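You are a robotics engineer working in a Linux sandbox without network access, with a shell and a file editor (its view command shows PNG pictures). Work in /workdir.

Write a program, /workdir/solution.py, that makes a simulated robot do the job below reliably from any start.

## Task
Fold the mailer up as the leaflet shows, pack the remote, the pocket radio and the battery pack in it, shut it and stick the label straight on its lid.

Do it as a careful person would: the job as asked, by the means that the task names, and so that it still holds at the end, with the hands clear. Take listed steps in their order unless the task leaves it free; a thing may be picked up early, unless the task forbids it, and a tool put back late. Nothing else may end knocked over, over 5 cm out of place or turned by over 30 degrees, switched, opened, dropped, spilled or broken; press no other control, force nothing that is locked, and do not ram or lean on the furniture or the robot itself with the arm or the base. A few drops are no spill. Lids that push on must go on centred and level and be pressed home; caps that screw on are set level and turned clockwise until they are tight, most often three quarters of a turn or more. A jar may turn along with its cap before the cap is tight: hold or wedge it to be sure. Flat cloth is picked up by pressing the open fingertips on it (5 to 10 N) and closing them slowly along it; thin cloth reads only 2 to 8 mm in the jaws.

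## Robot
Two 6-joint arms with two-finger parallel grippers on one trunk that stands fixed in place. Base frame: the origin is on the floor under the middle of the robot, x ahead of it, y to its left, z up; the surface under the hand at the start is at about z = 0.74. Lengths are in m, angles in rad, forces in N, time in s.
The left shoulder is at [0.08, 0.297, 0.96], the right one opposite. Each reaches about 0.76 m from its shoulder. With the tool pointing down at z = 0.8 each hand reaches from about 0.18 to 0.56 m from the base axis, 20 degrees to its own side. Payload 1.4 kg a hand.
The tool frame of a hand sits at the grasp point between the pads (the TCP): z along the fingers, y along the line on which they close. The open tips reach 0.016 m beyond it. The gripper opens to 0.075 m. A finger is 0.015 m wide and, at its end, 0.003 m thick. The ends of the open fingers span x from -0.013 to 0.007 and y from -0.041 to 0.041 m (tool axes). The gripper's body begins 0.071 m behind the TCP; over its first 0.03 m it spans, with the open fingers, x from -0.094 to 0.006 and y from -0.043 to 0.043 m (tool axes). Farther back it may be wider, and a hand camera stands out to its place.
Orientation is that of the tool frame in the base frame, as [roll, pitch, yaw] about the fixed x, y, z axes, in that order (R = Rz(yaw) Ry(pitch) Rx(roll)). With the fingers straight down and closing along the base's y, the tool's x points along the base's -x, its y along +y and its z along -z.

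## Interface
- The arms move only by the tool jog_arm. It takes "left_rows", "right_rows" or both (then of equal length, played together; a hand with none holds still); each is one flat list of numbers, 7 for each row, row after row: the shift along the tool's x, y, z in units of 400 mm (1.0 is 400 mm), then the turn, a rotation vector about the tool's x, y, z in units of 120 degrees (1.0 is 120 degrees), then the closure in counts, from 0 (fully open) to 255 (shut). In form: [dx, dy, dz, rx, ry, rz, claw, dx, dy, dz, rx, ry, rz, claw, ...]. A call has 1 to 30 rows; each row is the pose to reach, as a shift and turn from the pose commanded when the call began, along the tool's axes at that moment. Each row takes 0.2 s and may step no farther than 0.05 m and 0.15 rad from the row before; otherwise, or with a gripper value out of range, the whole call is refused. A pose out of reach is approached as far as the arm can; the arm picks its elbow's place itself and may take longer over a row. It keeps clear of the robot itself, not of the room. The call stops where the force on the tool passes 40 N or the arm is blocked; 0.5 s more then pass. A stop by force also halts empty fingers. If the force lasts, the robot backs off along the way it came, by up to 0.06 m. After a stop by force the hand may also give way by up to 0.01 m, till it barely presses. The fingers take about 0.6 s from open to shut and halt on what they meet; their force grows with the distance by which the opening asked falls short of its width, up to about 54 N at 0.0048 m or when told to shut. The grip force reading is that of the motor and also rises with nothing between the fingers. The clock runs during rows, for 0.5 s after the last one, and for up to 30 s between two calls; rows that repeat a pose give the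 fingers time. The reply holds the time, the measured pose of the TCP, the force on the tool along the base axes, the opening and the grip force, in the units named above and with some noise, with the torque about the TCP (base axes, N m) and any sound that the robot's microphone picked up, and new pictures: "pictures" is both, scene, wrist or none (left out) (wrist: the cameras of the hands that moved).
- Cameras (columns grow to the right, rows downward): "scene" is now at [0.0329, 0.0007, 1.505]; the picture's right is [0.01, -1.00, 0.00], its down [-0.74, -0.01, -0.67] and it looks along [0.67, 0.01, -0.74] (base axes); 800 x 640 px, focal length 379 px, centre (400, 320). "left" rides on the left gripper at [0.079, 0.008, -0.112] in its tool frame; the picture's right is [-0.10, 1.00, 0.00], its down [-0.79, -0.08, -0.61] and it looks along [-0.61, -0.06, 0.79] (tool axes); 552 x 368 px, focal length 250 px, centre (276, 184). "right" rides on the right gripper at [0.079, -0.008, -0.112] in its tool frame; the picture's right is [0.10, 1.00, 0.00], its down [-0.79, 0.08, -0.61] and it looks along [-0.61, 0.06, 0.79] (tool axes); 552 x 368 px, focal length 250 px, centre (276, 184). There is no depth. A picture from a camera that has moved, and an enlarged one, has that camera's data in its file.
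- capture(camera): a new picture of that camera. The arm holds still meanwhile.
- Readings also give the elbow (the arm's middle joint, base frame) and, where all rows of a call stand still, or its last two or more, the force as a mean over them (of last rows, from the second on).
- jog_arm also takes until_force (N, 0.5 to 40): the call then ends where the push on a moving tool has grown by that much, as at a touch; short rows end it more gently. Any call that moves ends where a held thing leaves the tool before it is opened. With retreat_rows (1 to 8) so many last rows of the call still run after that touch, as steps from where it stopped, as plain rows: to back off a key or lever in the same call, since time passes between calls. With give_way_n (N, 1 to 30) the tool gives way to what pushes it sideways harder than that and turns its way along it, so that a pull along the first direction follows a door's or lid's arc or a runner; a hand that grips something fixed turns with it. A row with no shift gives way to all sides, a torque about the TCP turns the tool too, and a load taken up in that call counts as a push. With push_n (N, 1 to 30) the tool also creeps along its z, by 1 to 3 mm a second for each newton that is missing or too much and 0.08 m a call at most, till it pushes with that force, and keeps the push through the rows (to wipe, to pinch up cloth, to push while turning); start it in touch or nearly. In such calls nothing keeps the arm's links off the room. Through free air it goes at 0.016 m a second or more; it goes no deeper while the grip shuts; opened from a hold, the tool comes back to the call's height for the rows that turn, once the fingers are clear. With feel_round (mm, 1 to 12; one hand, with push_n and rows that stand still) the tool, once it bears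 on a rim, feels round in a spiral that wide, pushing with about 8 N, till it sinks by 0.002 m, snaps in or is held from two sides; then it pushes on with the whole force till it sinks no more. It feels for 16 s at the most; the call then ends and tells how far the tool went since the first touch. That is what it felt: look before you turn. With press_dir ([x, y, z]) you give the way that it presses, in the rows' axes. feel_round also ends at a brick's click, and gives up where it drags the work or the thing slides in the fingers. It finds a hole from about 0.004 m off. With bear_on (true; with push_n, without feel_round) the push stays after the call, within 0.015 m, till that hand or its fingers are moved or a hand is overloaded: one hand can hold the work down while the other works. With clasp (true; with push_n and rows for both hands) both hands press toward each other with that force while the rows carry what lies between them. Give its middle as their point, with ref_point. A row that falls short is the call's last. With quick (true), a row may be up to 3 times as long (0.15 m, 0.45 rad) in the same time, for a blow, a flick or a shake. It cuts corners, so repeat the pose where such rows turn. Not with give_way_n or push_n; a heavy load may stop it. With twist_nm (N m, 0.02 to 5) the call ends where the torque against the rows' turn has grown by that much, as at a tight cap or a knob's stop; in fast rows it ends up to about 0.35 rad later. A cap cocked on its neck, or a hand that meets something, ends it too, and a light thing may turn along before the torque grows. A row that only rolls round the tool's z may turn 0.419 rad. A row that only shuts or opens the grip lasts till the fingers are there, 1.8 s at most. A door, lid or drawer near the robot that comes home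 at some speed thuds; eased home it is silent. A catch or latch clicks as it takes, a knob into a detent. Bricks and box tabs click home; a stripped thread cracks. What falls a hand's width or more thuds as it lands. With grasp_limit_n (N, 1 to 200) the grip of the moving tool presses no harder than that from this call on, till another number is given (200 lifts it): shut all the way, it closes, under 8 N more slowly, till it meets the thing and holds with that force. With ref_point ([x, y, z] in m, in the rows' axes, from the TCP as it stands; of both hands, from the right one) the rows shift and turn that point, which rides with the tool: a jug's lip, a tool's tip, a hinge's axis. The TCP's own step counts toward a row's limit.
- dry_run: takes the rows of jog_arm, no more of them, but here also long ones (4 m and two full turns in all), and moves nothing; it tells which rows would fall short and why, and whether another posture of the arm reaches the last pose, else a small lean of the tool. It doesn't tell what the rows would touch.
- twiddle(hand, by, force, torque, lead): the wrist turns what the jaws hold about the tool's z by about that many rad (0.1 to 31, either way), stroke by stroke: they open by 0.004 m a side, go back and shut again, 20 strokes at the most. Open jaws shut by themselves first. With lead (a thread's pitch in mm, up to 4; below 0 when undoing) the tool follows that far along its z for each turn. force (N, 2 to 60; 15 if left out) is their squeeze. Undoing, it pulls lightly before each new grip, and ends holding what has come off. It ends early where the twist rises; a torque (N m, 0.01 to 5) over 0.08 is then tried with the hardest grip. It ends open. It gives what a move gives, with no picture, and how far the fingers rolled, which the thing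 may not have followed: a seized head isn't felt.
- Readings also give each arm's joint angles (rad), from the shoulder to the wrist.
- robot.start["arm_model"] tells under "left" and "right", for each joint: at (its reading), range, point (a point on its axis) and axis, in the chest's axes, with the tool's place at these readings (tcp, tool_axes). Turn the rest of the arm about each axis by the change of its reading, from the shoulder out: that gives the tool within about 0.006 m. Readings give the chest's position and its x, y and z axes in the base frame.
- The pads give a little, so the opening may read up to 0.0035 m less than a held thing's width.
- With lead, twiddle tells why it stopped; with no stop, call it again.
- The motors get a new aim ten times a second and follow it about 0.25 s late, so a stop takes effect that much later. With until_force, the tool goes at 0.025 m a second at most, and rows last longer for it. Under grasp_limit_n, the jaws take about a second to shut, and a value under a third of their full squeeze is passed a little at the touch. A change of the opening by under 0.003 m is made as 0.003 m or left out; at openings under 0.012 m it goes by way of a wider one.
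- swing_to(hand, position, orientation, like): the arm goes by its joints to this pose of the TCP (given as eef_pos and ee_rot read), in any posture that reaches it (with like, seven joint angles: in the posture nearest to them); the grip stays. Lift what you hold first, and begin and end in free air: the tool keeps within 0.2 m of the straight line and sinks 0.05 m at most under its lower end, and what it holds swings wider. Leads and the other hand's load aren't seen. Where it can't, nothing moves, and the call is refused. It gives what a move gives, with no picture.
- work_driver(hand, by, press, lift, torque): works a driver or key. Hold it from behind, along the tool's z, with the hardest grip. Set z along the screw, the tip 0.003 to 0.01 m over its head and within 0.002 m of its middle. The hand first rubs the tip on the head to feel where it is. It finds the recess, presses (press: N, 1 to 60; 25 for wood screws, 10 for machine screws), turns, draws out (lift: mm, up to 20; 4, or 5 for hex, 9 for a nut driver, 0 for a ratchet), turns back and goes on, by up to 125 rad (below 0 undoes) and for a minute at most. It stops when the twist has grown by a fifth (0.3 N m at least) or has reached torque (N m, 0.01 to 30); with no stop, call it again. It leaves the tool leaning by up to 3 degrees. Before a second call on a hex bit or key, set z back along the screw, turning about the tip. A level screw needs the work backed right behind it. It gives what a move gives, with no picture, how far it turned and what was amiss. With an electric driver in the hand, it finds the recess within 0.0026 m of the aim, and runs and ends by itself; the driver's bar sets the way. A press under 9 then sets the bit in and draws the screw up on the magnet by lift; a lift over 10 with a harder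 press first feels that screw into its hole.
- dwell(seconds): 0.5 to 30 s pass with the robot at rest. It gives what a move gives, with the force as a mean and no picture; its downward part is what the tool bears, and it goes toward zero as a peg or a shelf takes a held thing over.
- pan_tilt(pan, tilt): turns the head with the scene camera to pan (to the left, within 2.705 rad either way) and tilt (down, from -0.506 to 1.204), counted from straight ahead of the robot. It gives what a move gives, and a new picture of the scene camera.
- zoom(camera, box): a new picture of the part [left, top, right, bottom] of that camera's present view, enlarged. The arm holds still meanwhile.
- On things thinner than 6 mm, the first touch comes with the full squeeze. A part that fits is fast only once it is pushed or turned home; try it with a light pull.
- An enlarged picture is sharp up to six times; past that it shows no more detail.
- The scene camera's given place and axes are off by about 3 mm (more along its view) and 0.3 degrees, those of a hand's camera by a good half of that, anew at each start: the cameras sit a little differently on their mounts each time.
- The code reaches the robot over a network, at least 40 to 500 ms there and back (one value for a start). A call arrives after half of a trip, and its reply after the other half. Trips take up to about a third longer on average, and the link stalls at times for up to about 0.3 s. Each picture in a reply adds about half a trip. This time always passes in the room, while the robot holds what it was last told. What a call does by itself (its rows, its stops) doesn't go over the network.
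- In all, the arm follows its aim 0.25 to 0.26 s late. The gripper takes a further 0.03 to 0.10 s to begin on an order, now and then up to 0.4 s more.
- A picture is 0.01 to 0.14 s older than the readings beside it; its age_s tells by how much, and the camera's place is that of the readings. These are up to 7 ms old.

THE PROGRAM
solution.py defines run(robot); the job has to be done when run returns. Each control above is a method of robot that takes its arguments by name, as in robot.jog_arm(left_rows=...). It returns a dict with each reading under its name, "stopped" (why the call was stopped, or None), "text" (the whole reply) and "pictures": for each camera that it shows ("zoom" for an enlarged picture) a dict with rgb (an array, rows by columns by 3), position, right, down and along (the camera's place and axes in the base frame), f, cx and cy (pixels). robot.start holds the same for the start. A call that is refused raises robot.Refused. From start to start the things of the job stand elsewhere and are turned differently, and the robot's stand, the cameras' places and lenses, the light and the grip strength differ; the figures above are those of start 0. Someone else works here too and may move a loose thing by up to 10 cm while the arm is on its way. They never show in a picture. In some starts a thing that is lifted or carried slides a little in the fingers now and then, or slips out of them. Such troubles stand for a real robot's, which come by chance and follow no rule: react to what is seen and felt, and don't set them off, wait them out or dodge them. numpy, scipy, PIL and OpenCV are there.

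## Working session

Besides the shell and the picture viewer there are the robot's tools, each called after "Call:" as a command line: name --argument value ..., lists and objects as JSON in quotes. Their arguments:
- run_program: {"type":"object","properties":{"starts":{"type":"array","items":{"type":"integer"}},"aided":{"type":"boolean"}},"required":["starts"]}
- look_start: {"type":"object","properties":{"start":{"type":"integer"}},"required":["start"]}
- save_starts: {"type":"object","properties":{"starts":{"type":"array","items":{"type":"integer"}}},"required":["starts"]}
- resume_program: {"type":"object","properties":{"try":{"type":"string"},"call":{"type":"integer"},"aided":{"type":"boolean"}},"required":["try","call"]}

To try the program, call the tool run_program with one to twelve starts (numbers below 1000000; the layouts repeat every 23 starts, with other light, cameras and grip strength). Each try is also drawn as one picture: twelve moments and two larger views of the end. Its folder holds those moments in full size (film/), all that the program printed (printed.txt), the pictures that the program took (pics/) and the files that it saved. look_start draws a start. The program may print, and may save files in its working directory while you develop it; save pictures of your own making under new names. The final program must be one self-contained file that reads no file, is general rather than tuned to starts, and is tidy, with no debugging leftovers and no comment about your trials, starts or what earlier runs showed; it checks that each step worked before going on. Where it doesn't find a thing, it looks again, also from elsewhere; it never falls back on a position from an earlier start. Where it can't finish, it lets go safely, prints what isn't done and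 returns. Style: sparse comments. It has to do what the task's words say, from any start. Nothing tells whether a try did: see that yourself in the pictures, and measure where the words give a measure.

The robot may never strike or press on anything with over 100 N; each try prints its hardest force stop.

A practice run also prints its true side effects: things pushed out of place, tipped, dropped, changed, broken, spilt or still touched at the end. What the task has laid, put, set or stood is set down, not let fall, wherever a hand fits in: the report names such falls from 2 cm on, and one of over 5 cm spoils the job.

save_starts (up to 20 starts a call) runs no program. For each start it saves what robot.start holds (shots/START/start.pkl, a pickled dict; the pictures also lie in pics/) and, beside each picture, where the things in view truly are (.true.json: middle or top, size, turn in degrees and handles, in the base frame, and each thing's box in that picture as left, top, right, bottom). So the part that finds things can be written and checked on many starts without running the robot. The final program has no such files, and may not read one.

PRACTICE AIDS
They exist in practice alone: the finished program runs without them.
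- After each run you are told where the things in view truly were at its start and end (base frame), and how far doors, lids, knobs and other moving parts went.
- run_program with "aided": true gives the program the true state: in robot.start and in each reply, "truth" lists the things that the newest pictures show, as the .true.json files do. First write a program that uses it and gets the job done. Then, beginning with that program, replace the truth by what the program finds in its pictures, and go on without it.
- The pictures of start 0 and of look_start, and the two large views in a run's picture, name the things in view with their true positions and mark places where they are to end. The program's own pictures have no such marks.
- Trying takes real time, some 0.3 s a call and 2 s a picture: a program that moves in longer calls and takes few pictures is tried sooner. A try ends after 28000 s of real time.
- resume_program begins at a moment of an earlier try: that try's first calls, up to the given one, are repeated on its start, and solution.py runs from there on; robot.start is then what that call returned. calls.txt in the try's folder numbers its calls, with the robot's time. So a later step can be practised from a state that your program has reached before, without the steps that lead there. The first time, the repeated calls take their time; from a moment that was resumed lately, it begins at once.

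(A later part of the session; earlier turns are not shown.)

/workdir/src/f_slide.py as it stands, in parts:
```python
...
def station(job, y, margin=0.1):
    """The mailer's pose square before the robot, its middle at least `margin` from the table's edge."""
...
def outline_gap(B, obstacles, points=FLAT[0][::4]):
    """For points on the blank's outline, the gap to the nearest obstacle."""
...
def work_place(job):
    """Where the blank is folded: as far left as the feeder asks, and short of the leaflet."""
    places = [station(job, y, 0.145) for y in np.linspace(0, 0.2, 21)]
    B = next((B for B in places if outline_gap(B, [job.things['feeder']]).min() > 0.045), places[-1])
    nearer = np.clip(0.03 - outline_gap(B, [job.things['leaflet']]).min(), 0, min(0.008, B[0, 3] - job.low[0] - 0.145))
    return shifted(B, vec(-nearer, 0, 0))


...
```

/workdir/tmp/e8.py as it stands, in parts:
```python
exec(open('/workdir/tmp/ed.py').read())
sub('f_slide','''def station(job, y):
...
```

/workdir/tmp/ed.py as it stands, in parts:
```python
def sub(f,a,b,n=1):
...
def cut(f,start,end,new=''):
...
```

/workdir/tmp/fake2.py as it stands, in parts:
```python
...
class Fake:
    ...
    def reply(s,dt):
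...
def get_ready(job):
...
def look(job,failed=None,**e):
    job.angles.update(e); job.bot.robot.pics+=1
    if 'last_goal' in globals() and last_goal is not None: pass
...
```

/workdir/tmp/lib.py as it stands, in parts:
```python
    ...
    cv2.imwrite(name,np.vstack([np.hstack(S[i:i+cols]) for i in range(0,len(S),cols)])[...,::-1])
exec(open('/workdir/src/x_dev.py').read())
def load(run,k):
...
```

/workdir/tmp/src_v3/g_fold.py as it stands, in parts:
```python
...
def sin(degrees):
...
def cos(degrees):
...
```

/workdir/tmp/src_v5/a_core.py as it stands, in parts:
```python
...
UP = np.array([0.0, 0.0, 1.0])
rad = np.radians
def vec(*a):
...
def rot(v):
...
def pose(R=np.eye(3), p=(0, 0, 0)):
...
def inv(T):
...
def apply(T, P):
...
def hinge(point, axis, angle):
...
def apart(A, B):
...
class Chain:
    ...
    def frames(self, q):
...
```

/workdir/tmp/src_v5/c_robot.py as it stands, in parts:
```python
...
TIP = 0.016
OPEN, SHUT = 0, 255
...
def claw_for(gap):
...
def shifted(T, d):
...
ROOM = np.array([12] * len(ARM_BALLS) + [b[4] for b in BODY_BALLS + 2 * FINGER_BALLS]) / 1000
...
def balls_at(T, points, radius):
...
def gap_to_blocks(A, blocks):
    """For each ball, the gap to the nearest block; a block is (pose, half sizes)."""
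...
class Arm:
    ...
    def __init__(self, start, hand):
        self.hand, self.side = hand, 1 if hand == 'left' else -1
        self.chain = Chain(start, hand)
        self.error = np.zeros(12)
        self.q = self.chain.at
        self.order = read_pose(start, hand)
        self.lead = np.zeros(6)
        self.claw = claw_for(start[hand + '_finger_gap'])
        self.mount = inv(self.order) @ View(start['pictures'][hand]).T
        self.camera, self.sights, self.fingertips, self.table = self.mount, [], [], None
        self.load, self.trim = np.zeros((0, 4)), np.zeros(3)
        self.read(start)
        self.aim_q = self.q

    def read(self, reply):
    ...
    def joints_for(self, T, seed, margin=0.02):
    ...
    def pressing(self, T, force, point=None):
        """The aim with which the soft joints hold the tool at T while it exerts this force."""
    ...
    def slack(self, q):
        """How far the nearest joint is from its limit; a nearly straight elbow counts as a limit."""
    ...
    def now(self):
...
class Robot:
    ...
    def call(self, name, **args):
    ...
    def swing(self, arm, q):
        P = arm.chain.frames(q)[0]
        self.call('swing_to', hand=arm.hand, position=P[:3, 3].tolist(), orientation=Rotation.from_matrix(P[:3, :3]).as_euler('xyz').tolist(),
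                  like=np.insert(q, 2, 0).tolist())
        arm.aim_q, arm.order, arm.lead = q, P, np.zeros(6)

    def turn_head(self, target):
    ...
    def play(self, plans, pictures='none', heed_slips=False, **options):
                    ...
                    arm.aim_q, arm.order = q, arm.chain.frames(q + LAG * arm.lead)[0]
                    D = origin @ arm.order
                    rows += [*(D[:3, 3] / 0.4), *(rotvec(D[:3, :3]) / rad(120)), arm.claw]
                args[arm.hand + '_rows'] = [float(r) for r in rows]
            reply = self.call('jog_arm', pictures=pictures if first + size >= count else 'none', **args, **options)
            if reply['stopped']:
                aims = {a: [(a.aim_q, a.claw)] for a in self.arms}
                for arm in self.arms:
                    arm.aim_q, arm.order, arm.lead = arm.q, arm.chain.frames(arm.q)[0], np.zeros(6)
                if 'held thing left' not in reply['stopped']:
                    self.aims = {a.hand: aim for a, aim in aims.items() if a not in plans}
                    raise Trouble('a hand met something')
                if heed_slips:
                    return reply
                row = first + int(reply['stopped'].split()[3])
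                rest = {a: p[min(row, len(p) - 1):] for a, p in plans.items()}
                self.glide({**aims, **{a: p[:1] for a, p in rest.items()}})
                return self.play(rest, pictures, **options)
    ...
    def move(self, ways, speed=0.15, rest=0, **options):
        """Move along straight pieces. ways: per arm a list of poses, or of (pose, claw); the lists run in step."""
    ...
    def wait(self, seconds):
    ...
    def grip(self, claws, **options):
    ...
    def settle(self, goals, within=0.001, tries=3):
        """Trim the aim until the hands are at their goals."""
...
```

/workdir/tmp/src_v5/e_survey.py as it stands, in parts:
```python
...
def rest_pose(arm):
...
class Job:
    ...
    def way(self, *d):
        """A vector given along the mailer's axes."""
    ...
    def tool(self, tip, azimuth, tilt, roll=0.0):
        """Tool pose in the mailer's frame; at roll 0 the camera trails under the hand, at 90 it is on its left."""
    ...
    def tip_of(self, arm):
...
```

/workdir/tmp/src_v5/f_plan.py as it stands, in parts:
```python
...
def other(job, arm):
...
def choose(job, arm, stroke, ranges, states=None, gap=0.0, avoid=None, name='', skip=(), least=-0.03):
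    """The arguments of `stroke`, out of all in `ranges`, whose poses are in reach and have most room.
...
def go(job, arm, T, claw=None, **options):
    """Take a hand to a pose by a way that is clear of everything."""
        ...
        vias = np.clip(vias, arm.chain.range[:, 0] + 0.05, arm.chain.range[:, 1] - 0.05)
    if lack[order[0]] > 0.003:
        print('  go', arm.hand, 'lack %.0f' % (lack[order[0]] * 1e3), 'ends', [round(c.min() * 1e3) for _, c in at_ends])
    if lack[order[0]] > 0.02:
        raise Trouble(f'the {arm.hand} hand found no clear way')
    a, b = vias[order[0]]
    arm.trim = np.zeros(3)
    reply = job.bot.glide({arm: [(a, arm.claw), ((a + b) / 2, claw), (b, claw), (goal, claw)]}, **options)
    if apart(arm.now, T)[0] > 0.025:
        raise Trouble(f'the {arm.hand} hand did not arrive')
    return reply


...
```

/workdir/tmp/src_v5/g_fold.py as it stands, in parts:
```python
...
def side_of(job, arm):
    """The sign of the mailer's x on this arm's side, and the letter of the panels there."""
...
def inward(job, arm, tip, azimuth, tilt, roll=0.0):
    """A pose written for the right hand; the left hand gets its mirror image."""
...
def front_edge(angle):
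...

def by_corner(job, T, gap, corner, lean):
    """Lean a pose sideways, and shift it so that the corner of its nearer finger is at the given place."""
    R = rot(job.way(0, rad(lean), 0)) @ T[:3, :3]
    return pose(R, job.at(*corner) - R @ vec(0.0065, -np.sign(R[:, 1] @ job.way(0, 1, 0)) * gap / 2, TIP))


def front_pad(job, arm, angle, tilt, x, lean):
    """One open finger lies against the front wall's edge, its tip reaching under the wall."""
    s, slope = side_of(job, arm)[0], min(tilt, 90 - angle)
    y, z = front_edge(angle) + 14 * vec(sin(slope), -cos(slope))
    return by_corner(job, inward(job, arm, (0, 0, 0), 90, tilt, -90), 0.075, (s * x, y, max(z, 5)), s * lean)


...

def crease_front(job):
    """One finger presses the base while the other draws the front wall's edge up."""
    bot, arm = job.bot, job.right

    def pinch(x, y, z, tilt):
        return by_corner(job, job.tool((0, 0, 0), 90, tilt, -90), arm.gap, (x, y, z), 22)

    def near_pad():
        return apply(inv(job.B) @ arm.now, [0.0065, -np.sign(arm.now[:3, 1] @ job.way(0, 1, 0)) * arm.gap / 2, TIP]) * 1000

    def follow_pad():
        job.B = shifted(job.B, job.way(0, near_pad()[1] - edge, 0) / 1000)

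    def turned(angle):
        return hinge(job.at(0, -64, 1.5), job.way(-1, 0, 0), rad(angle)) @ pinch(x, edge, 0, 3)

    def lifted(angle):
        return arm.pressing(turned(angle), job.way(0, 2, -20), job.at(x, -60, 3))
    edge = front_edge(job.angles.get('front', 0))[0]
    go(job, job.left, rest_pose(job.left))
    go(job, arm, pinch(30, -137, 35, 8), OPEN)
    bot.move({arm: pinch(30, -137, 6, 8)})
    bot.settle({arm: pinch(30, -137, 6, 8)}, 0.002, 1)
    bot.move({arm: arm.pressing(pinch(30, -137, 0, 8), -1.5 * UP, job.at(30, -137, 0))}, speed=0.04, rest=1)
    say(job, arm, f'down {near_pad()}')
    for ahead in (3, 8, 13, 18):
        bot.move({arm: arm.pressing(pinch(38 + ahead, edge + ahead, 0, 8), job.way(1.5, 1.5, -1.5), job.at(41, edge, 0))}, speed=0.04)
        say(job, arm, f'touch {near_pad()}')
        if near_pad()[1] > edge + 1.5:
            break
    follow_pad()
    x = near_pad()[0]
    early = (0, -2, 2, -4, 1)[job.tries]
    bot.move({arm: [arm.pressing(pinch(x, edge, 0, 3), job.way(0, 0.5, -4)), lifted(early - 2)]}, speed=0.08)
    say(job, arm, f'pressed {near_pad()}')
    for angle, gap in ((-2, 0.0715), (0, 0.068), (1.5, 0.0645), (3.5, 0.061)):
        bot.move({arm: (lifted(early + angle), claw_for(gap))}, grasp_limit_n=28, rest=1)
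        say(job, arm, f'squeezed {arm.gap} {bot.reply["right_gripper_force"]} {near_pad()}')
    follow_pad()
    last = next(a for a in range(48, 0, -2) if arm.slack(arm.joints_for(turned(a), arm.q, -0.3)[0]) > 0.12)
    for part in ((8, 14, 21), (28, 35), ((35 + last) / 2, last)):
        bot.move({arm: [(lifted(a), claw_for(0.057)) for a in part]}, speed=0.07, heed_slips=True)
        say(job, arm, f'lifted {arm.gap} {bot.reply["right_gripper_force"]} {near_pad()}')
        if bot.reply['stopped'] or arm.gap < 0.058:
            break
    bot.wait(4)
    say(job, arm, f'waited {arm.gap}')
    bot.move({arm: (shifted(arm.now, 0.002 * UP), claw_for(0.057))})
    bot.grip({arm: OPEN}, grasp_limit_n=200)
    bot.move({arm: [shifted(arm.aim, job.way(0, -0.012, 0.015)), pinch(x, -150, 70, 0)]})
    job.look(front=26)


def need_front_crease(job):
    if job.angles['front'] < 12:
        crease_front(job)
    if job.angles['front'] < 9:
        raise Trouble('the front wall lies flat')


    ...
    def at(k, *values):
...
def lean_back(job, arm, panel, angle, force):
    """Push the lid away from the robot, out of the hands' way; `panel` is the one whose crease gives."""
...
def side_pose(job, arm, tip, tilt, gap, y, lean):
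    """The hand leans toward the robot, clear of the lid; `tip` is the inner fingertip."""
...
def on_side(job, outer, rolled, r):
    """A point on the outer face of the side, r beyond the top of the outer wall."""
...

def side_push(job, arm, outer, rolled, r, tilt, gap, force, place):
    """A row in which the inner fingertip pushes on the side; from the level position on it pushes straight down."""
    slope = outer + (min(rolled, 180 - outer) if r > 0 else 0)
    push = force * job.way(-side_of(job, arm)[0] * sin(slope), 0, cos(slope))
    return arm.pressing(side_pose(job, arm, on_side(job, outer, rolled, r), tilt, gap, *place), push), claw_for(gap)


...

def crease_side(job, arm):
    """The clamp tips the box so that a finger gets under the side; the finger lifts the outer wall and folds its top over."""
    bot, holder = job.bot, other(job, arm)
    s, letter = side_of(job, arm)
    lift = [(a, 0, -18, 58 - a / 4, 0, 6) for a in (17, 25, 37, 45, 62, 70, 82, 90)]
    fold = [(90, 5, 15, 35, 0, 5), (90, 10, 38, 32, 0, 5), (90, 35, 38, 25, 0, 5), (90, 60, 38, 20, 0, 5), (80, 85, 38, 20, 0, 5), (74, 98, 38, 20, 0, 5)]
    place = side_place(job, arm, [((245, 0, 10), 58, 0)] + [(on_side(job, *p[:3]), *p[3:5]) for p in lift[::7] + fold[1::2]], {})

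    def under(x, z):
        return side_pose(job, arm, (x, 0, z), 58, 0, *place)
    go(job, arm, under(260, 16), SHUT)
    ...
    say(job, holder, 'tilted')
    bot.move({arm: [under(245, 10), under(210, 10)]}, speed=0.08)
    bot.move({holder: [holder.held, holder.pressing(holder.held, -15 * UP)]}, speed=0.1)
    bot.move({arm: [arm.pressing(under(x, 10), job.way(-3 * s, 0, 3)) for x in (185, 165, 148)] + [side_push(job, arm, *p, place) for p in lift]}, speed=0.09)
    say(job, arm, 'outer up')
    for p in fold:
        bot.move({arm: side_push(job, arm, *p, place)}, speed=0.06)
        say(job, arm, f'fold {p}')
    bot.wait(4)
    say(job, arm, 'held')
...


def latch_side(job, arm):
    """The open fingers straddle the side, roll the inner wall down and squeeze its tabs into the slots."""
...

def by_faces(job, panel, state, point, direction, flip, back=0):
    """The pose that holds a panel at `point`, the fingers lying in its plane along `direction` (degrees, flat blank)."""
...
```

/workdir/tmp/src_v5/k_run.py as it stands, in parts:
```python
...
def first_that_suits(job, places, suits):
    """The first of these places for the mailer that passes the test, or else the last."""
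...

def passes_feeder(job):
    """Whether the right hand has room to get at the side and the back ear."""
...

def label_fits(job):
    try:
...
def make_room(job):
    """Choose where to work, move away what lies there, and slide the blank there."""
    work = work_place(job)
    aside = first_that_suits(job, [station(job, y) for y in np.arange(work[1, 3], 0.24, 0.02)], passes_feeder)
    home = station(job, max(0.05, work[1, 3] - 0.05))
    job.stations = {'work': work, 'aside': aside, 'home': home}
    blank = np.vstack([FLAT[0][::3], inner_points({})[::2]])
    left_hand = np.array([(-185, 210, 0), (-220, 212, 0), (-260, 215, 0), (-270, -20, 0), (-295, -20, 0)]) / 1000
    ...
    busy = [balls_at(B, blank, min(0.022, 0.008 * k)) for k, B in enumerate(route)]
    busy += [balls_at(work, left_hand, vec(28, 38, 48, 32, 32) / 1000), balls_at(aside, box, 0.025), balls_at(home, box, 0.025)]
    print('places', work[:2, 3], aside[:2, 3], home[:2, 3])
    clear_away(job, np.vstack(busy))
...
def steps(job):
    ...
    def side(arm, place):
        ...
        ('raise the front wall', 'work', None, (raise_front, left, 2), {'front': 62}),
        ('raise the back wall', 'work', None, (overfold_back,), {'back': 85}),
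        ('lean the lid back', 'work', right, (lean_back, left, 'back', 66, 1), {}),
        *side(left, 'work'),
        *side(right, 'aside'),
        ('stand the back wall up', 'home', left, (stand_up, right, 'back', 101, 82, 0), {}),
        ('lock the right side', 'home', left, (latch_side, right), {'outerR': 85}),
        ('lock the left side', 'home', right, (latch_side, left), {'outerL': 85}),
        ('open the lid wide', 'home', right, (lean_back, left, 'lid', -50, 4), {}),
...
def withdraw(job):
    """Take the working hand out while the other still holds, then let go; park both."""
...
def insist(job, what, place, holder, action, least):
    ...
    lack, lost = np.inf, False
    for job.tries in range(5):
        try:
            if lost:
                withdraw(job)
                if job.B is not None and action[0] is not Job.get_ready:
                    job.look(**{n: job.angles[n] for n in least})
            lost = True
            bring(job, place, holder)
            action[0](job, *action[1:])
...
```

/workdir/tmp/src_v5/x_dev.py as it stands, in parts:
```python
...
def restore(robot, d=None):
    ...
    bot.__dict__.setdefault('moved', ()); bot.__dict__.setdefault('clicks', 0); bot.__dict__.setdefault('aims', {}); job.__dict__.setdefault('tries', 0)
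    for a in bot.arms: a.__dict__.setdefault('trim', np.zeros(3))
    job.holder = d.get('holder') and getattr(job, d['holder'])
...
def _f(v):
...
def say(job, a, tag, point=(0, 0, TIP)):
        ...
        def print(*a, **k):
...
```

```bash
cd /workdir && cat tmp/ed.py && cp -r src tmp/src_v5b && cat > tmp/p1.py <<'E'
exec(open('tmp/ed.py').read())
G='src/g_fold.py'
cut(G,'def by_corner(job','def front_pad(job','''def by_corner(job, T, gap, point, lean):
    """Lean a pose sideways, and shift it so that its nearer finger stands on the point with its lower corner."""
    R = rot(job.way(0, rad(lean), 0)) @ T[:3, :3]
    return pose(R, job.at(*point) + 0.0062 * abs(R[2, 0]) * UP - R @ vec(0, -np.sign(R[:, 1] @ job.way(0, 1, 0)) * gap / 2, TIP))


''')
sub(G,"(s * x, y, max(z, 5)), s * lean)","(s * (x - 6), y, max(z, 5)), s * lean)")
cut(G,'def crease_front(job','def need_front_crease','''def crease_front(job):
    """One finger presses the base while the other draws the front wall's edge up."""
    bot, arm = job.bot, job.left if job.B[1, 3] > 0.04 else job.right
    s, edge = side_of(job, arm)[0], front_edge(job.angles['front'])[0]
    # Leaning inward the pad bites a flat edge best; leaning outward the wrist turns farther.
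    first = 22 if job.angles['front'] > 7 else (-10, -10, 0, -15, -5)[job.tries % 5]

    def pinch(x, y, z, tilt, lean=first):
        return by_corner(job, inward(job, arm, (0, 0, 0), 90, tilt, -90), arm.gap, (s * x, y, z), s * lean)

    def near_pad():
        return apply(inv(job.B) @ arm.now, [0, -np.sign(arm.now[:3, 1] @ job.way(0, 1, 0)) * arm.gap / 2, TIP]) * [1000 * s, 1000, 1000]

    def follow_pad():
        job.B = shifted(job.B, job.way(0, near_pad()[1] - edge, 0) / 1000)

    def turned(angle, lean):
        return hinge(job.at(0, -64, 1.5), job.way(-1, 0, 0), rad(angle)) @ pinch(x, edge, 0, 3, lean)

    def lifted(angle, lean=first):
        return arm.pressing(turned(angle, lean), job.way(0, 3, -20), job.at(s * x, -60, 3))
    go(job, other(job, arm), rest_pose(other(job, arm)))
    go(job, arm, pinch(30, -137, 35, 8), OPEN)
    bot.move({arm: pinch(30, -137, 6, 8)})
    bot.settle({arm: pinch(30, -137, 6, 8)}, 0.002, 1)
    bot.move({arm: arm.pressing(pinch(30, -137, 0, 8), -1.5 * UP, job.at(s * 30, -137, 0))}, speed=0.04, rest=1)
    say(job, arm, f'down {first} {near_pad()}')
    for ahead in (3, 8, 13, 18):
        bot.move({arm: arm.pressing(pinch(38 + ahead, edge + ahead, 0, 8), job.way(1.5 * s, 1.5, -1.5), job.at(s * 41, edge, 0))}, speed=0.04)
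        if near_pad()[1] > edge + 1.5:
            break
    follow_pad()
    x = near_pad()[0]
    bot.move({arm: [arm.pressing(pinch(x, edge, 0, 3), job.way(0, 0.5, -4)), lifted(0)]}, speed=0.06, grasp_limit_n=28)
    bot.move({arm: (lifted(0), claw_for(0.065))}, rest=2)
    say(job, arm, f'squeezed {arm.gap} {bot.reply[arm.hand + "_gripper_force"]} {near_pad()}')
    follow_pad()
    last = next((a for a in range(48, 24, -2) if arm.slack(arm.joints_for(turned(a, 22), arm.q, -0.3)[0]) > 0.12), 24)
    rows = list(zip((7, *np.linspace(14, last, 6)), (first, *np.linspace(first, 22, 6)), (0.062, 0.059, *[0.057] * 5)))
    for part in (rows[:3], rows[3:5], rows[5:]):
        bot.move({arm: [(lifted(angle, lean), claw_for(gap)) for angle, lean, gap in part]}, speed=0.075, heed_slips=True)
        say(job, arm, f'lifted {part[-1][0]:.0f} {arm.gap} {bot.reply[arm.hand + "_gripper_force"]} {near_pad()}')
        if bot.reply['stopped'] or arm.gap < 0.058:
            break
    bot.wait(4)
    say(job, arm, f'waited {arm.gap}')
    bot.move({arm: (shifted(arm.now, 0.002 * UP), claw_for(0.057))})
    bot.grip({arm: OPEN}, grasp_limit_n=200)
    bot.move({arm: [shifted(arm.aim, job.way(0, -0.012, 0.015)), pinch(x, -150, 70, 0, 10)]})
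    job.look(front=26)


''')
cut(G,'def side_push(job','def crease_side(job','''def pushing(job, outer, rolled, r, tilt, gap, force):
    """A stage in which the inner fingertip pushes on the side; from the level position on it pushes straight down."""
    slope = outer + (min(rolled, 180 - outer) if r > 0 else 0)
    return on_side(job, outer, rolled, r), tilt, gap, force * vec(-sin(slope), 0, cos(slope))


def propping(job, outer, tilt, gap, force):
    """A stage in which the outer fingertip pushes on the outer wall."""
    return on_side(job, outer, 0, -15) + 1000 * gap * vec(-cos(tilt), 0, sin(tilt)), tilt, gap, force * vec(-sin(outer), 0, cos(outer))


def side_row(job, arm, stage, place):
    tip, tilt, gap, force = stage
    return arm.pressing(side_pose(job, arm, tip, tilt, gap, *place), job.way(*force * [side_of(job, arm)[0], 1, 1])), claw_for(gap)


def side_place(job, arm, stages, state):
    letter, holder = side_of(job, arm)[1], other(job, arm)
    return choose(job, arm, lambda *place: [side_pose(job, arm, *stage[:3], *place) for stage in stages], ((-15, -25, -35), (12, 20, 28)),
                  [state] * len(stages), max(stage[2] for stage in stages), holder.balls(holder.q, 0), 'the side', [n + letter for n in ('outer', 'top', 'inner', 'fear', 'bear')])[0]


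''')
sub(G,"lift = [(a, 0, -18, 58 - a / 4, 0, 6) for a in (17, 25, 37, 45, 62, 70, 82, 90)]","lift = [pushing(job, a, 0, -18, 58 - a / 4, 0, 6) for a in (17, 25, 37, 45, 62, 70, 82, 90)]")
sub(G,"fold = [(90, 5, 15, 35, 0, 5), (90, 10, 38, 32, 0, 5), (90, 35, 38, 25, 0, 5), (90, 60, 38, 20, 0, 5), (80, 85, 38, 20, 0, 5), (74, 98, 38, 20, 0, 5)]",
      "fold = [pushing(job, *p, 0, 5) for p in ((90, 5, 15, 35), (90, 10, 38, 32), (90, 35, 38, 25), (90, 60, 38, 20), (80, 85, 38, 20), (75, 95, 38, 20))]")
sub(G,"[((245, 0, 10), 58, 0)] + [(on_side(job, *p[:3]), *p[3:5]) for p in lift[::7] + fold[1::2]], {})","[((245, 0, 10), 58, 0)] + lift[::7] + fold[1::2], {})")
sub(G,"[side_push(job, arm, *p, place) for p in lift]","[side_row(job, arm, stage, place) for stage in lift]")
sub(G,"""    for p in fold:
        bot.move({arm: side_push(job, arm, *p, place)}, speed=0.06)
        say(job, arm, f'fold {p}')
""","""    bot.move({arm: [side_row(job, arm, stage, place) for stage in fold]}, speed=0.05)
    say(job, arm, 'fold')
""")
cut(G,'def latch_side(job','def by_faces(job','''def roll_stages(job, outer, rolled):
    """Raising the outer wall and rolling the inner one down. The push is near the wall's top, so that its first crease gives."""
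    if rolled < 78:
        rise = [pushing(job, *p) for p in ((outer - 8, rolled - 12, 27, 45, 0.05, 0), (outer + 5, rolled, 25, 42, 0.05, 2),
                                           (72, rolled / 2 + 45, 24, 32, 0.046, 3.5), (88, 90, 23, 24, 0.04, 6))]
    else:
        rise = [propping(job, *p) for p in ((outer - 14, 56, 0.07, 0), (outer + 10, 54, 0.066, 2), (78, 50, 0.058, 3), (92, 42, 0.046, 3), (92, 30, 0.034, 3))]
    return rise + [pushing(job, 90, *p) for p in ((105, 22, 20, 0.034, 8), (122, 22, 18, 0.032, 9), (135, 24, 12, 0.032, 10), (140, 42, 0, 0.04, 10))]


def latch_side(job, arm):
    """The open fingers straddle the side, roll the inner wall down and work its tabs into the slots."""
    bot, holder = job.bot, other(job, arm)
    s, letter = side_of(job, arm)
    shut, sprung = ({n + letter: a for n, a in zip(('outer', 'top', 'inner'), angles)} for angles in ((90, 85, 95), (52, 45, 50)))
    outer, top, inner = (job.angles[n] for n in shut)
    if job.tries > 1 and job.locked and top + inner < 60:
        # The rising side may be catching on the lid's wing.
        lean_back(job, arm, 'lid', -30, 4)
    stages = roll_stages(job, min(outer, 60), top + inner)
    place = side_place(job, arm, stages[::2] + stages[-1:], {'back': 90})

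    def astride(gap, z, middle=None):
        return side_pose(job, arm, (104.7 - 1000 * gap if middle is None else middle - 500 * gap, 0, z), 0, gap, *place)

    def squeeze(gap, z, force):
        bot.move({arm: (arm.pressing(astride(gap, z), -force * UP), claw_for(gap)), holder: holder.pressing(holder.held, -8 * UP)}, speed=0.04, rest=2)
        say(job, arm, f'gap {gap} {arm.gap} {bot.reply[arm.hand + "_gripper_force"]}')

    def work_tabs(gaps):
        """Squeeze and stroke the wall down till the tabs click; gives the wall's middle as the fingers feel it."""
        middle = 100
        for gap in gaps:
            if bot.clicks:
                break
            squeeze(0.014, 24, 0)
            squeeze(gap, 20, 4)
            middle = s * job.tip_of(arm)[0]
            squeeze(gap, 6, 9)
        bot.move({arm: (astride(0.026, 14, 100), claw_for(0.026))}, speed=0.05)
        bot.move({arm: astride(0.026, 95, 100)})
        job.look(failed=None if bot.clicks else sprung, back=90, **shut)
        return middle

    def press_top(middle):
        go(job, arm, astride(0.003, 88, middle), claw_for(0.003))
        bot.move({arm: astride(0.003, 76, middle)}, speed=0.06)
        bot.settle({arm: astride(0.003, 76, middle)}, 0.0015, 1)
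        bot.move({arm: [arm.pressing(astride(0.003, 70, middle), -force * UP) for force in (2, 18)]}, speed=0.06, rest=4)
        say(job, arm, 'top pressed')
        bot.move({arm: [astride(0.003, z, middle) for z in (72, 95)]}, speed=0.1)
    middle = 100
    if outer < 80:
        bot.clicks = 0
        go(job, arm, *side_row(job, arm, stages[0], place))
        for stage in stages[1:]:
            bot.move({arm: side_row(job, arm, stage, place)}, speed=0.06, rest=10 * (stage is stages[-2]))
            say(job, arm, f'roll {_f(stage[0])}')
        if FORCE_RETRY(job, arm):
            bot.move({arm: (astride(0.05, 120, 110), claw_for(0.05))}, speed=0.08)
            job.look(**sprung)
            return
        for gap in (0.033, 0.026, 0.019):
            squeeze(gap, 20, 4)
        middle = work_tabs((0.0098, 0.009))
    for off in (-2, -5, 0):
        if bot.clicks or job.angles['outer' + letter] < 80:
            break
        job.angles.update(shut)
        press_top(np.clip(middle, 96, 104) + off)
        if not bot.clicks:
            go(job, arm, astride(0.026, 95, 100), claw_for(0.026))
            bot.move({arm: astride(0.026, 26, 100)}, speed=0.1)
            middle = work_tabs((0.0092, 0.0084))
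    if bot.clicks and job.angles['outer' + letter] > 80:
        shut.update({'fear' + letter: 90, 'bear' + letter: 90})
        job.angles.update(shut, front=90, back=90)
        job.locked.update(shut, ['front', 'back'] * bool(job.locked))
    else:
        job.angles['top' + letter] = min(job.angles['top' + letter], 70)


''')
K='src/k_run.py'
cut(K,'def passes_feeder','def label_fits','''def feeder_room(job, poses, gap):
    """For each pose of the right hand, the room that the feeder leaves it."""
    balls = job.right.balls(job.right.joints_for(np.array(poses), job.right.chain.at)[0], gap)
    return (gap_to_blocks(balls, [job.things['feeder']]) - np.maximum(ROOM, 0)).min(1)


def side_fits(job):
    """Whether the right hand has room to get at the flat side and the back ear."""
    under = [side_pose(job, job.right, (260, 0, 16), 58, 0, *place) for place in ((-15, 12), (-25, 20), (-35, 28))]
    return feeder_room(job, under, 0).max() > 0.012 and feeder_room(job, [job.tool((130, 108, 21), 190, 42, 135)], 0)[0] > 0.004


def roll_fits(job):
    firsts = [roll_stages(job, 50, rolled)[0][:3] for rolled in (45, 110)]
    return all(feeder_room(job, [side_pose(job, job.right, *stage, -25, 20)], stage[2])[0] > 0.003 for stage in firsts)


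''')
sub(K,"""    aside = first_that_suits(job, [station(job, y) for y in np.arange(work[1, 3], 0.24, 0.02)], passes_feeder)
    home = station(job, max(0.05, work[1, 3] - 0.05))
    job.stations = {'work': work, 'aside': aside, 'home': home}
""","""    near = station(job, work[1, 3])
    aside = first_that_suits(job, [station(job, y) for y in np.arange(work[1, 3], 0.24, 0.02)], side_fits)
    latch = first_that_suits(job, [station(job, y) for y in np.arange(max(0.05, work[1, 3] - 0.05), 0.19, 0.02)], roll_fits)
    home = station(job, max(0.05, work[1, 3] - 0.05))
    job.stations = {'work': work, 'near': near, 'aside': aside, 'latch': latch, 'home': home}
""")
sub(K,"""    busy += [balls_at(work, left_hand, vec(28, 38, 48, 32, 32) / 1000), balls_at(aside, box, 0.025), balls_at(home, box, 0.025)]
    print('places', work[:2, 3], aside[:2, 3], home[:2, 3])""","""    busy += [balls_at(B, left_hand, vec(28, 38, 48, 32, 32) / 1000) for B in (work, near)] + [balls_at(near, blank, 0.015)]
    busy += [balls_at(B, box, 0.025) for B in (aside, latch, home)]
    print('places', work[:2, 3], near[:2, 3], aside[:2, 3], latch[:2, 3], home[:2, 3])""")
sub(K,"('raise the back wall', 'work',","('raise the back wall', 'near',")
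sub(K,"('lean the lid back', 'work',","('lean the lid back', 'near',")
sub(K,"*side(left, 'work')","*side(left, 'near')")
sub(K,"('stand the back wall up', 'home',","('stand the back wall up', 'latch',")
sub(K,"('lock the right side', 'home', left, (latch_side, right), {'outerR': 85})","('lock the right side', 'latch', left, (latch_side, right), {'topR': 80})")
sub(K,"{'outerL': 85})","{'topL': 80})")
sub(K,"""    for job.tries in range(5):
        try:
            if lost:
                withdraw(job)
                if job.B is not None and action[0] is not Job.get_ready:
                    job.look(**{n: job.angles[n] for n in least})
            lost = True
""","""    for job.tries in range(6):
        try:
            if lost:
                withdraw(job)
                if job.B is not None and action[0] is not Job.get_ready:
                    changed = {n: a for n, a in before.items() if abs(a - job.angles[n]) > 8}
                    job.look(failed=changed, **{n: job.angles[n] for n in (*least, *changed)})
            lost, before = True, dict(job.angles)
""")
F='src/f_slide.py'
sub(F,"""    places = [station(job, y, 0.145) for y in np.linspace(0, 0.2, 21)]
    B = next((B for B in places if outline_gap(B, [job.things['feeder']]).min() > 0.045), places[-1])
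""","""    def clear(y):
        return all(outline_gap(station(job, y, margin), [job.things['feeder']]).min() > room for margin, room in ((0.145, 0.045), (0.1, 0.03)))
    B = station(job, next(filter(clear, np.linspace(0, 0.2, 21)), 0.2), 0.145)
""")
C='src/c_robot.py'
sub(C,"""        P = arm.chain.frames(q)[0]
        self.call('swing_to', hand=arm.hand, position=P[:3, 3].tolist(), orientation=Rotation.from_matrix(P[:3, :3]).as_euler('xyz').tolist(),
                  like=np.insert(q, 2, 0).tolist())
        arm.aim_q, arm.order, arm.lead = q, P, np.zeros(6)
""","""        \"\"\"Command a posture outright, after rows have fallen short and left the commanded pose unknown.\"\"\"
        P = arm.chain.frames(q)[0]
        try:
            self.call('swing_to', hand=arm.hand, position=P[:3, 3].tolist(), orientation=Rotation.from_matrix(P[:3, :3]).as_euler('xyz').tolist(),
                      like=np.insert(q, 2, 0).tolist())
            arm.aim_q, arm.order, arm.lead, arm.adrift = q, P, np.zeros(6), False
        except self.robot.Refused:
            arm.adrift = True
""")
sub(C,"self.load, self.trim = np.zeros((0, 4)), np.zeros(3)","self.load, self.trim, self.adrift = np.zeros((0, 4)), np.zeros(3), False")
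sub(C,"""                    arm.aim_q, arm.order, arm.lead = arm.q, arm.chain.frames(arm.q)[0], np.zeros(6)
""","""                    arm.aim_q, arm.order, arm.lead, arm.adrift = arm.q, arm.chain.frames(arm.q)[0], np.zeros(6), False
""")
sub('src/f_plan.py',"""    if apart(arm.now, T)[0] > 0.025:""","""    if arm.adrift:
        job.bot.swing(arm, goal)
    if apart(arm.now, T)[0] > 0.025:""")
sub('src/x_dev.py',"for a in bot.arms: a.__dict__.setdefault('trim', np.zeros(3))","for a in bot.arms: a.__dict__.setdefault('trim', np.zeros(3)); a.__dict__.setdefault('adrift', False)")
open('src/x_dev.py','a').write("def FORCE_RETRY(job, arm):\n    return False\n")
E
python3 tmp/p1.py && grep -n "side_push\|press_wall_top\|twist_wing\|passes_feeder" src/*.py; sed -i 's/^    job.angles.update(e); job.bot.robot.pics+=1/    job.angles.update(e); job.bot.robot.pics+=1; job.bot.clicks=2/' tmp/fake2.py; (time tmp/fall.sh 0 1 12 15) 2>&1 | cut -c1-170
```

```text
def sub(f,a,b,n=1):
    f='/workdir/src/'+f+'.py'; s=open(f).read(); assert s.count(a)>=1,(f,a); s=s.replace(a,b) if n==0 else s.replace(a,b,n); open(f,'w').write(s)
def cut(f,start,end,new=''):
    f='/workdir/src/'+f+'.py'; s=open(f).read(); i=s.index(start); j=s.index(end,i) if end else len(s); open(f,'w').write(s[:i]+new+s[j:])
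#### 0
1:places [0.39 0.03] [0.39 0.19] [0.39 0.05]
1:  SET battery pack [0.4  0.44]
17:  SET remote [0.427 0.05 ]
18:  choose the radio l [0.0, 0.0, 0.0, 34.0, -1.0, 0.0] room -12 slack 0.54 outerL:-12@3/body12 topL:-11@3/body12 fearL:-8@3/body12 innerL:-6@3/body1
18:  SET radio [0.371 0.022]
19:  SET battery pack [0.369 0.102]
21:  FAKE holder vs wingL 45
22:  FAKE holder vs flap -8
23:  FAKE holder vs wingR 34
25:   call 332 rows 10 ['left'] joint 37 arms -2 stand 25 things 118 <<<<<<
26:sim time 889 calls 363 looks 40 cpu 32
#### 1
1:places [0.39 0.13] [0.39 0.23] [0.39 0.08]
1:  SET remote [0.42 0.5 ]
1:  SET radio [0.3 0.6]
5:   call 76 rows 9 ['right'] joint 51 arms 353 stand 16 things -19 <<<<<<
5:   call 77 rows 23 ['left'] joint 43 arms 253 stand 16 things -19 <<<<<<
5:   call 78 rows 3 ['left'] joint 51 arms 247 stand 16 things -19 <<<<<<
5:   call 79 rows 3 ['left'] joint 51 arms 240 stand 16 things -19 <<<<<<
5:   call 80 rows 2 ['left'] joint 51 arms 237 stand 16 things -19 <<<<<<
5:   call 81 rows 2 ['left'] joint 51 arms 236 stand 16 things -19 <<<<<<
5:   call 82 rows 1 ['left'] joint 51 arms 236 stand 16 things -19 <<<<<<
5:   call 83 rows 1 ['left'] joint 51 arms 237 stand 16 things -19 <<<<<<
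5:   call 84 rows 1 ['left'] joint 51 arms 238 stand 16 things -19 <<<<<<
5:   call 85 rows 2 ['left'] joint 51 arms 225 stand 16 things -19 <<<<<<
5:   call 86 rows 2 ['left'] joint 51 arms 229 stand 16 things -19 <<<<<<
5:   call 87 rows 6 ['left'] joint 51 arms 232 stand 16 things -19 <<<<<<
5:   call 88 rows 6 ['left'] joint 51 arms 231 stand 16 things -19 <<<<<<
5:   call 89 rows 6 ['left'] joint 51 arms 231 stand 16 things -19 <<<<<<
5:   call 90 rows 6 ['left'] joint 51 arms 231 stand 16 things -19 <<<<<<
5:   call 91 rows 11 ['left'] joint 32 arms 234 stand 16 things -19 <<<<<<
5:   call 92 rows 4 ['right'] joint 40 arms 265 stand 38 things -10 <<<<<<
12:  choose the side r [-15.0, 28.0] room -11 slack 0.70 feeder:-11@0/arm8
12:   call 145 rows 12 ['right'] joint 45 arms 141 stand 53 things -5 <<<<<<
12:   call 146 rows 3 ['left'] joint 32 arms 262 stand 68 things -5 <<<<<<
12:   call 147 rows 5 ['right'] joint 32 arms 231 stand 69 things -2 <<<<<<
14:   call 164 rows 12 ['right'] joint 29 arms 150 stand 65 things -6 <<<<<<
17:  SET remote [0.427 0.08 ]
18:  SET radio [0.371 0.052]
19:  choose the battery pack l [3.0, 0.0, 0.0, 34.0, -1.0, 0.0] room -10 slack 0.37 topL:-10@3/fin15 innerL:-9@3/fin15 outerL:-6@3/fin15 bearL:-6@3/fi
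19:  SET battery pack [0.369 0.132]
20:   call 262 rows 4 ['right'] joint 15 arms 392 stand 75 things -10 <<<<<<
20:   call 263 rows 13 ['left'] joint 10 arms 281 stand 75 things -2 <<<<<<
20:   call 264 rows 21 ['left'] joint 17 arms 162 stand 75 things -2 <<<<<<
20:   call 265 rows 9 ['left'] joint 10 arms 172 stand 75 things -2 <<<<<<
21:  FAKE holder vs wingL 48
21:   call 266 rows 17 ['left'] joint 10 arms 239 stand 75 things -2 <<<<<<
21:   call 267 rows 2 ['left'] joint 45 arms 202 stand 75 things -2 <<<<<<
21:   call 268 rows 1 ['left'] joint 45 arms 214 stand 75 things -2 <<<<<<
21:   call 269 rows 27 ['left'] joint 38 arms 27 stand 70 things -2 <<<<<<
21:   call 271 rows 12 ['left'] joint 38 arms 37 stand 68 things -2 <<<<<<
21:   call 272 rows 1 ['left'] joint 38 arms 151 stand 74 things -2 <<<<<<
21:   call 273 rows 2 ['left'] joint 28 arms 158 stand 34 things -2 <<<<<<
21:   call 274 rows 17 ['left'] joint 30 arms 177 stand 35 things -2 <<<<<<
21:   call 275 rows 17 ['left'] joint 36 arms 207 stand 75 things -2 <<<<<<
21:   call 276 rows 6 ['left'] joint 52 arms 175 stand 75 things -2 <<<<<<
21:   call 277 rows 4 ['left'] joint 57 arms 154 stand 75 things -2 <<<<<<
21:   call 278 rows 4 ['left'] joint 52 arms 151 stand 75 things -2 <<<<<<
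21:   call 280 rows 7 ['left'] joint 54 arms 148 stand 75 things -2 <<<<<<
21:   call 281 rows 3 ['left'] joint 50 arms 170 stand 75 things -2 <<<<<<
22:   call 282 rows 14 ['left'] joint 15 arms 228 stand 75 things -2 <<<<<<
22:   call 283 rows 3 ['right'] joint 15 arms 393 stand 88 things -10 <<<<<<
22:  FAKE holder vs flap -4
23:  FAKE holder vs wingR 32
23:  choose a wing r [55.0, 0.0] room -14 slack 0.64 flap:-14@1/fin10
25:   call 336 rows 10 ['left'] joint 27 arms -4 stand 24 things 60 <<<<<<
26:sim time 906 calls 367 looks 38 cpu 31
#### 12
1:places [0.475 0.   ] [0.43 0.  ] [0.43 0.05]
4:   call 41 rows 4 ['right'] joint 83 arms -0 stand 90 things 212 <<<<<<
17:  SET remote [0.467 0.05 ]
18:  SET radio [0.411 0.022]
19:  choose the battery pack l [0.0, 0.0, 0.0, 34.0, -1.0, 0.0] room -10 slack 0.57 topL:-10@3/fin15 innerL:-9@3/fin15 outerL:-6@3/fin15 bearL:-6@3/fi
19:  SET battery pack [0.409 0.102]
20:  choose the lid l [165.0, 40.0, 45.0] room -8 slack 0.47 wingL:-8@1/fin12 flap:-7@1/fin14 lid:-2@1/fin8
21:  FAKE holder vs wingL 42
22:  FAKE holder vs flap -6
23:  FAKE holder vs wingR 33
26:sim time 860 calls 344 looks 39 cpu 28
#### 15
1:places [0.487 0.03 ] [0.442 0.19 ] [0.442 0.05 ]
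1:  SET remote [0.46 0.42]
1:  SET radio [0.4  0.54]
4:   call 80 rows 4 ['right'] joint 82 arms -0 stand 103 things 67 <<<<<<
5:   call 91 rows 8 ['right'] joint 75 arms 350 stand 127 things -1 <<<<<<
5:   call 92 rows 23 ['left'] joint 67 arms 232 stand 127 things -1 <<<<<<
5:   call 93 rows 3 ['left'] joint 82 arms 226 stand 127 things -1 <<<<<<
5:   call 94 rows 3 ['left'] joint 72 arms 217 stand 127 things -1 <<<<<<
5:   call 95 rows 2 ['left'] joint 64 arms 215 stand 127 things -1 <<<<<<
5:   call 96 rows 2 ['left'] joint 56 arms 215 stand 127 things -1 <<<<<<
5:   call 97 rows 1 ['left'] joint 48 arms 216 stand 127 things -1 <<<<<<
5:   call 98 rows 2 ['left'] joint 38 arms 217 stand 127 things -1 <<<<<<
5:   call 99 rows 1 ['left'] joint 29 arms 220 stand 127 things -1 <<<<<<
5:   call 100 rows 3 ['left'] joint 32 arms 203 stand 127 things -1 <<<<<<
5:   call 101 rows 2 ['left'] joint 40 arms 209 stand 127 things -1 <<<<<<
5:   call 102 rows 6 ['left'] joint 48 arms 213 stand 127 things -1 <<<<<<
5:   call 103 rows 6 ['left'] joint 48 arms 212 stand 127 things -1 <<<<<<
5:   call 104 rows 6 ['left'] joint 48 arms 212 stand 127 things -1 <<<<<<
5:   call 105 rows 6 ['left'] joint 48 arms 212 stand 127 things -1 <<<<<<
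5:   call 106 rows 11 ['left'] joint 38 arms 214 stand 127 things -1 <<<<<<
8:  choose an ear l [-5.0, 0.0, 45.0, 180.0] room -13 slack 0.35 wingL:-13@14/body6 bearL:-5@0/fin9
17:  SET remote [0.479 0.05 ]
18:  SET radio [0.423 0.022]
19:  SET battery pack [0.421 0.102]
20:  choose the lid l [165.0, 40.0, 45.0] room -8 slack 0.41 wingL:-8@1/fin12 flap:-7@1/fin14 lid:-2@1/fin8
21:  FAKE holder vs wingL 42
22:  FAKE holder vs flap -6
23:  FAKE holder vs wingR 33
25:   call 350 rows 10 ['left'] joint 39 arms -6 stand 60 things 133 <<<<<<
26:sim time 932 calls 380 looks 41 cpu 32

real	1m5.289s
user	1m58.783s
sys	0m4.035sTraceback (most recent call last):
  File "/workdir/tmp/p1.py", line 3, in <module>
    cut(G,'def by_corner(job','def front_pad(job','''def by_corner(job, T, gap, point, lean):
    ~~~^^^^^^^^^^^^^^^^^^^^^^^^^^^^^^^^^^^^^^^^^^^^^^^^^^^^^^^^^^^^^^^^^^^^^^^^^^^^^^^^^^^^^^
        """Lean a pose sideways, and shift it so that its nearer finger stands on the point with its lower corner."""
        ^^^^^^^^^^^^^^^^^^^^^^^^^^^^^^^^^^^^^^^^^^^^^^^^^^^^^^^^^^^^^^^^^^^^^^^^^^^^^^^^^^^^^^^^^^^^^^^^^^^^^^^^^^^^^
    ...<3 lines>...
    
    
    ''')
    ^^^^
  File "<string>", line 4, in cut
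FileNotFoundError: [Errno 2] No such file or directory: '/workdir/src/src/g_fold.py.py'
```

```bash
cd /workdir && sed -i -e "s#'src/\([a-z]_[a-z]*\)\.py'#'\1'#g" tmp/p1.py && sed -i "s#open('x_dev','a')#open('src/x_dev.py','a')#" tmp/p1.py && python3 tmp/p1.py && grep -n "side_push\|press_wall_top\|twist_wing\|passes_feeder" src/*.py; cat > tmp/places.py <<'E'
import sys,os
sys.argv=['x',sys.argv[1],'0']
exec(open('/workdir/tmp/fake2.py').read().split("f=Fake(); job=Job(f)")[0])
f=Fake(); job=Job(f); job.get_ready()
clear_away=lambda *a: None
slide_blank=lambda *a: None
print(N,'feeder',job.things['feeder'][0][:2,3],end=' '); make_room(job)
E
for s in $(seq 0 22); do python3 tmp/places.py $s | grep places; done
```

```text
src/h_shut.py:58:def twist_wing(job, arm, most):
src/h_shut.py:65:        twist_wing(job, arm, 130)
0 feeder [ 0.4515 -0.3042] places [0.39 0.03] [0.39 0.03] [0.39 0.19] [0.39 0.05] [0.39 0.05]
1 feeder [ 0.372  -0.2191] places [0.39 0.13] [0.39 0.13] [0.39 0.23] [0.39 0.14] [0.39 0.08]
2 feeder [ 0.507  -0.4071] places [0.382 0.   ] [0.39 0.  ] [0.39 0.06] [0.39 0.05] [0.39 0.05]
3 feeder [ 0.4797 -0.3633] places [0.39 0.  ] [0.39 0.  ] [0.39 0.1 ] [0.39 0.05] [0.39 0.05]
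4 feeder [ 0.561  -0.2131] places [0.3887 0.06  ] [0.39 0.06] [0.39 0.14] [0.39 0.05] [0.39 0.05]
5 feeder [ 0.6198 -0.3019] places [0.39 0.  ] [0.39 0.  ] [0.39 0.04] [0.39 0.05] [0.39 0.05]
6 feeder [ 0.4857 -0.435 ] places [0.424 0.   ] [0.39 0.  ] [0.39 0.06] [0.39 0.05] [0.39 0.05]
7 feeder [ 0.5126 -0.4023] places [0.39 0.  ] [0.39 0.  ] [0.39 0.06] [0.39 0.05] [0.39 0.05]
8 feeder [ 0.4826 -0.3382] places [0.39 0.01] [0.39 0.01] [0.39 0.09] [0.39 0.05] [0.39 0.05]
9 feeder [ 0.4348 -0.4689] places [0.427 0.   ] [0.39 0.  ] [0.39 0.08] [0.39 0.05] [0.39 0.05]
10 feeder [ 0.3833 -0.4434] places [0.39 0.  ] [0.39 0.  ] [0.39 0.08] [0.39 0.05] [0.39 0.05]
11 feeder [ 0.5647 -0.3187] places [0.424 0.   ] [0.39 0.  ] [0.39 0.02] [0.39 0.05] [0.39 0.05]
12 feeder [ 0.6896 -0.3568] places [0.475 0.   ] [0.43 0.  ] [0.43 0.  ] [0.43 0.05] [0.43 0.05]
13 feeder [ 0.5677 -0.4297] places [0.382 0.   ] [0.39 0.  ] [0.39 0.  ] [0.39 0.05] [0.39 0.05]
14 feeder [ 0.5877 -0.4656] places [0.424 0.   ] [0.39 0.  ] [0.39 0.  ] [0.39 0.05] [0.39 0.05]
15 feeder [ 0.4627 -0.3252] places [0.487 0.03 ] [0.442 0.03 ] [0.442 0.19 ] [0.442 0.05 ] [0.442 0.05 ]
16 feeder [ 0.5102 -0.2197] places [0.382 0.12 ] [0.39 0.12] [0.39 0.16] [0.39 0.07] [0.39 0.07]
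17 feeder [ 0.432 -0.385] places [0.39 0.  ] [0.39 0.  ] [0.39 0.12] [0.39 0.05] [0.39 0.05]
18 feeder [ 0.3824 -0.4994] places [0.382 0.   ] [0.39 0.  ] [0.39 0.06] [0.39 0.05] [0.39 0.05]
19 feeder [ 0.5216 -0.3628] places [0.421 0.   ] [0.39 0.  ] [0.39 0.04] [0.39 0.05] [0.39 0.05]
20 feeder [ 0.4834 -0.3566] places [0.39 0.  ] [0.39 0.  ] [0.39 0.12] [0.39 0.05] [0.39 0.05]
21 feeder [ 0.509  -0.3574] places [0.382 0.   ] [0.39 0.  ] [0.39 0.06] [0.39 0.05] [0.39 0.05]
22 feeder [ 0.3251 -0.283 ] places [0.3837 0.06  ] [0.39 0.06] [0.39 0.22] [0.39 0.07] [0.39 0.05]
```

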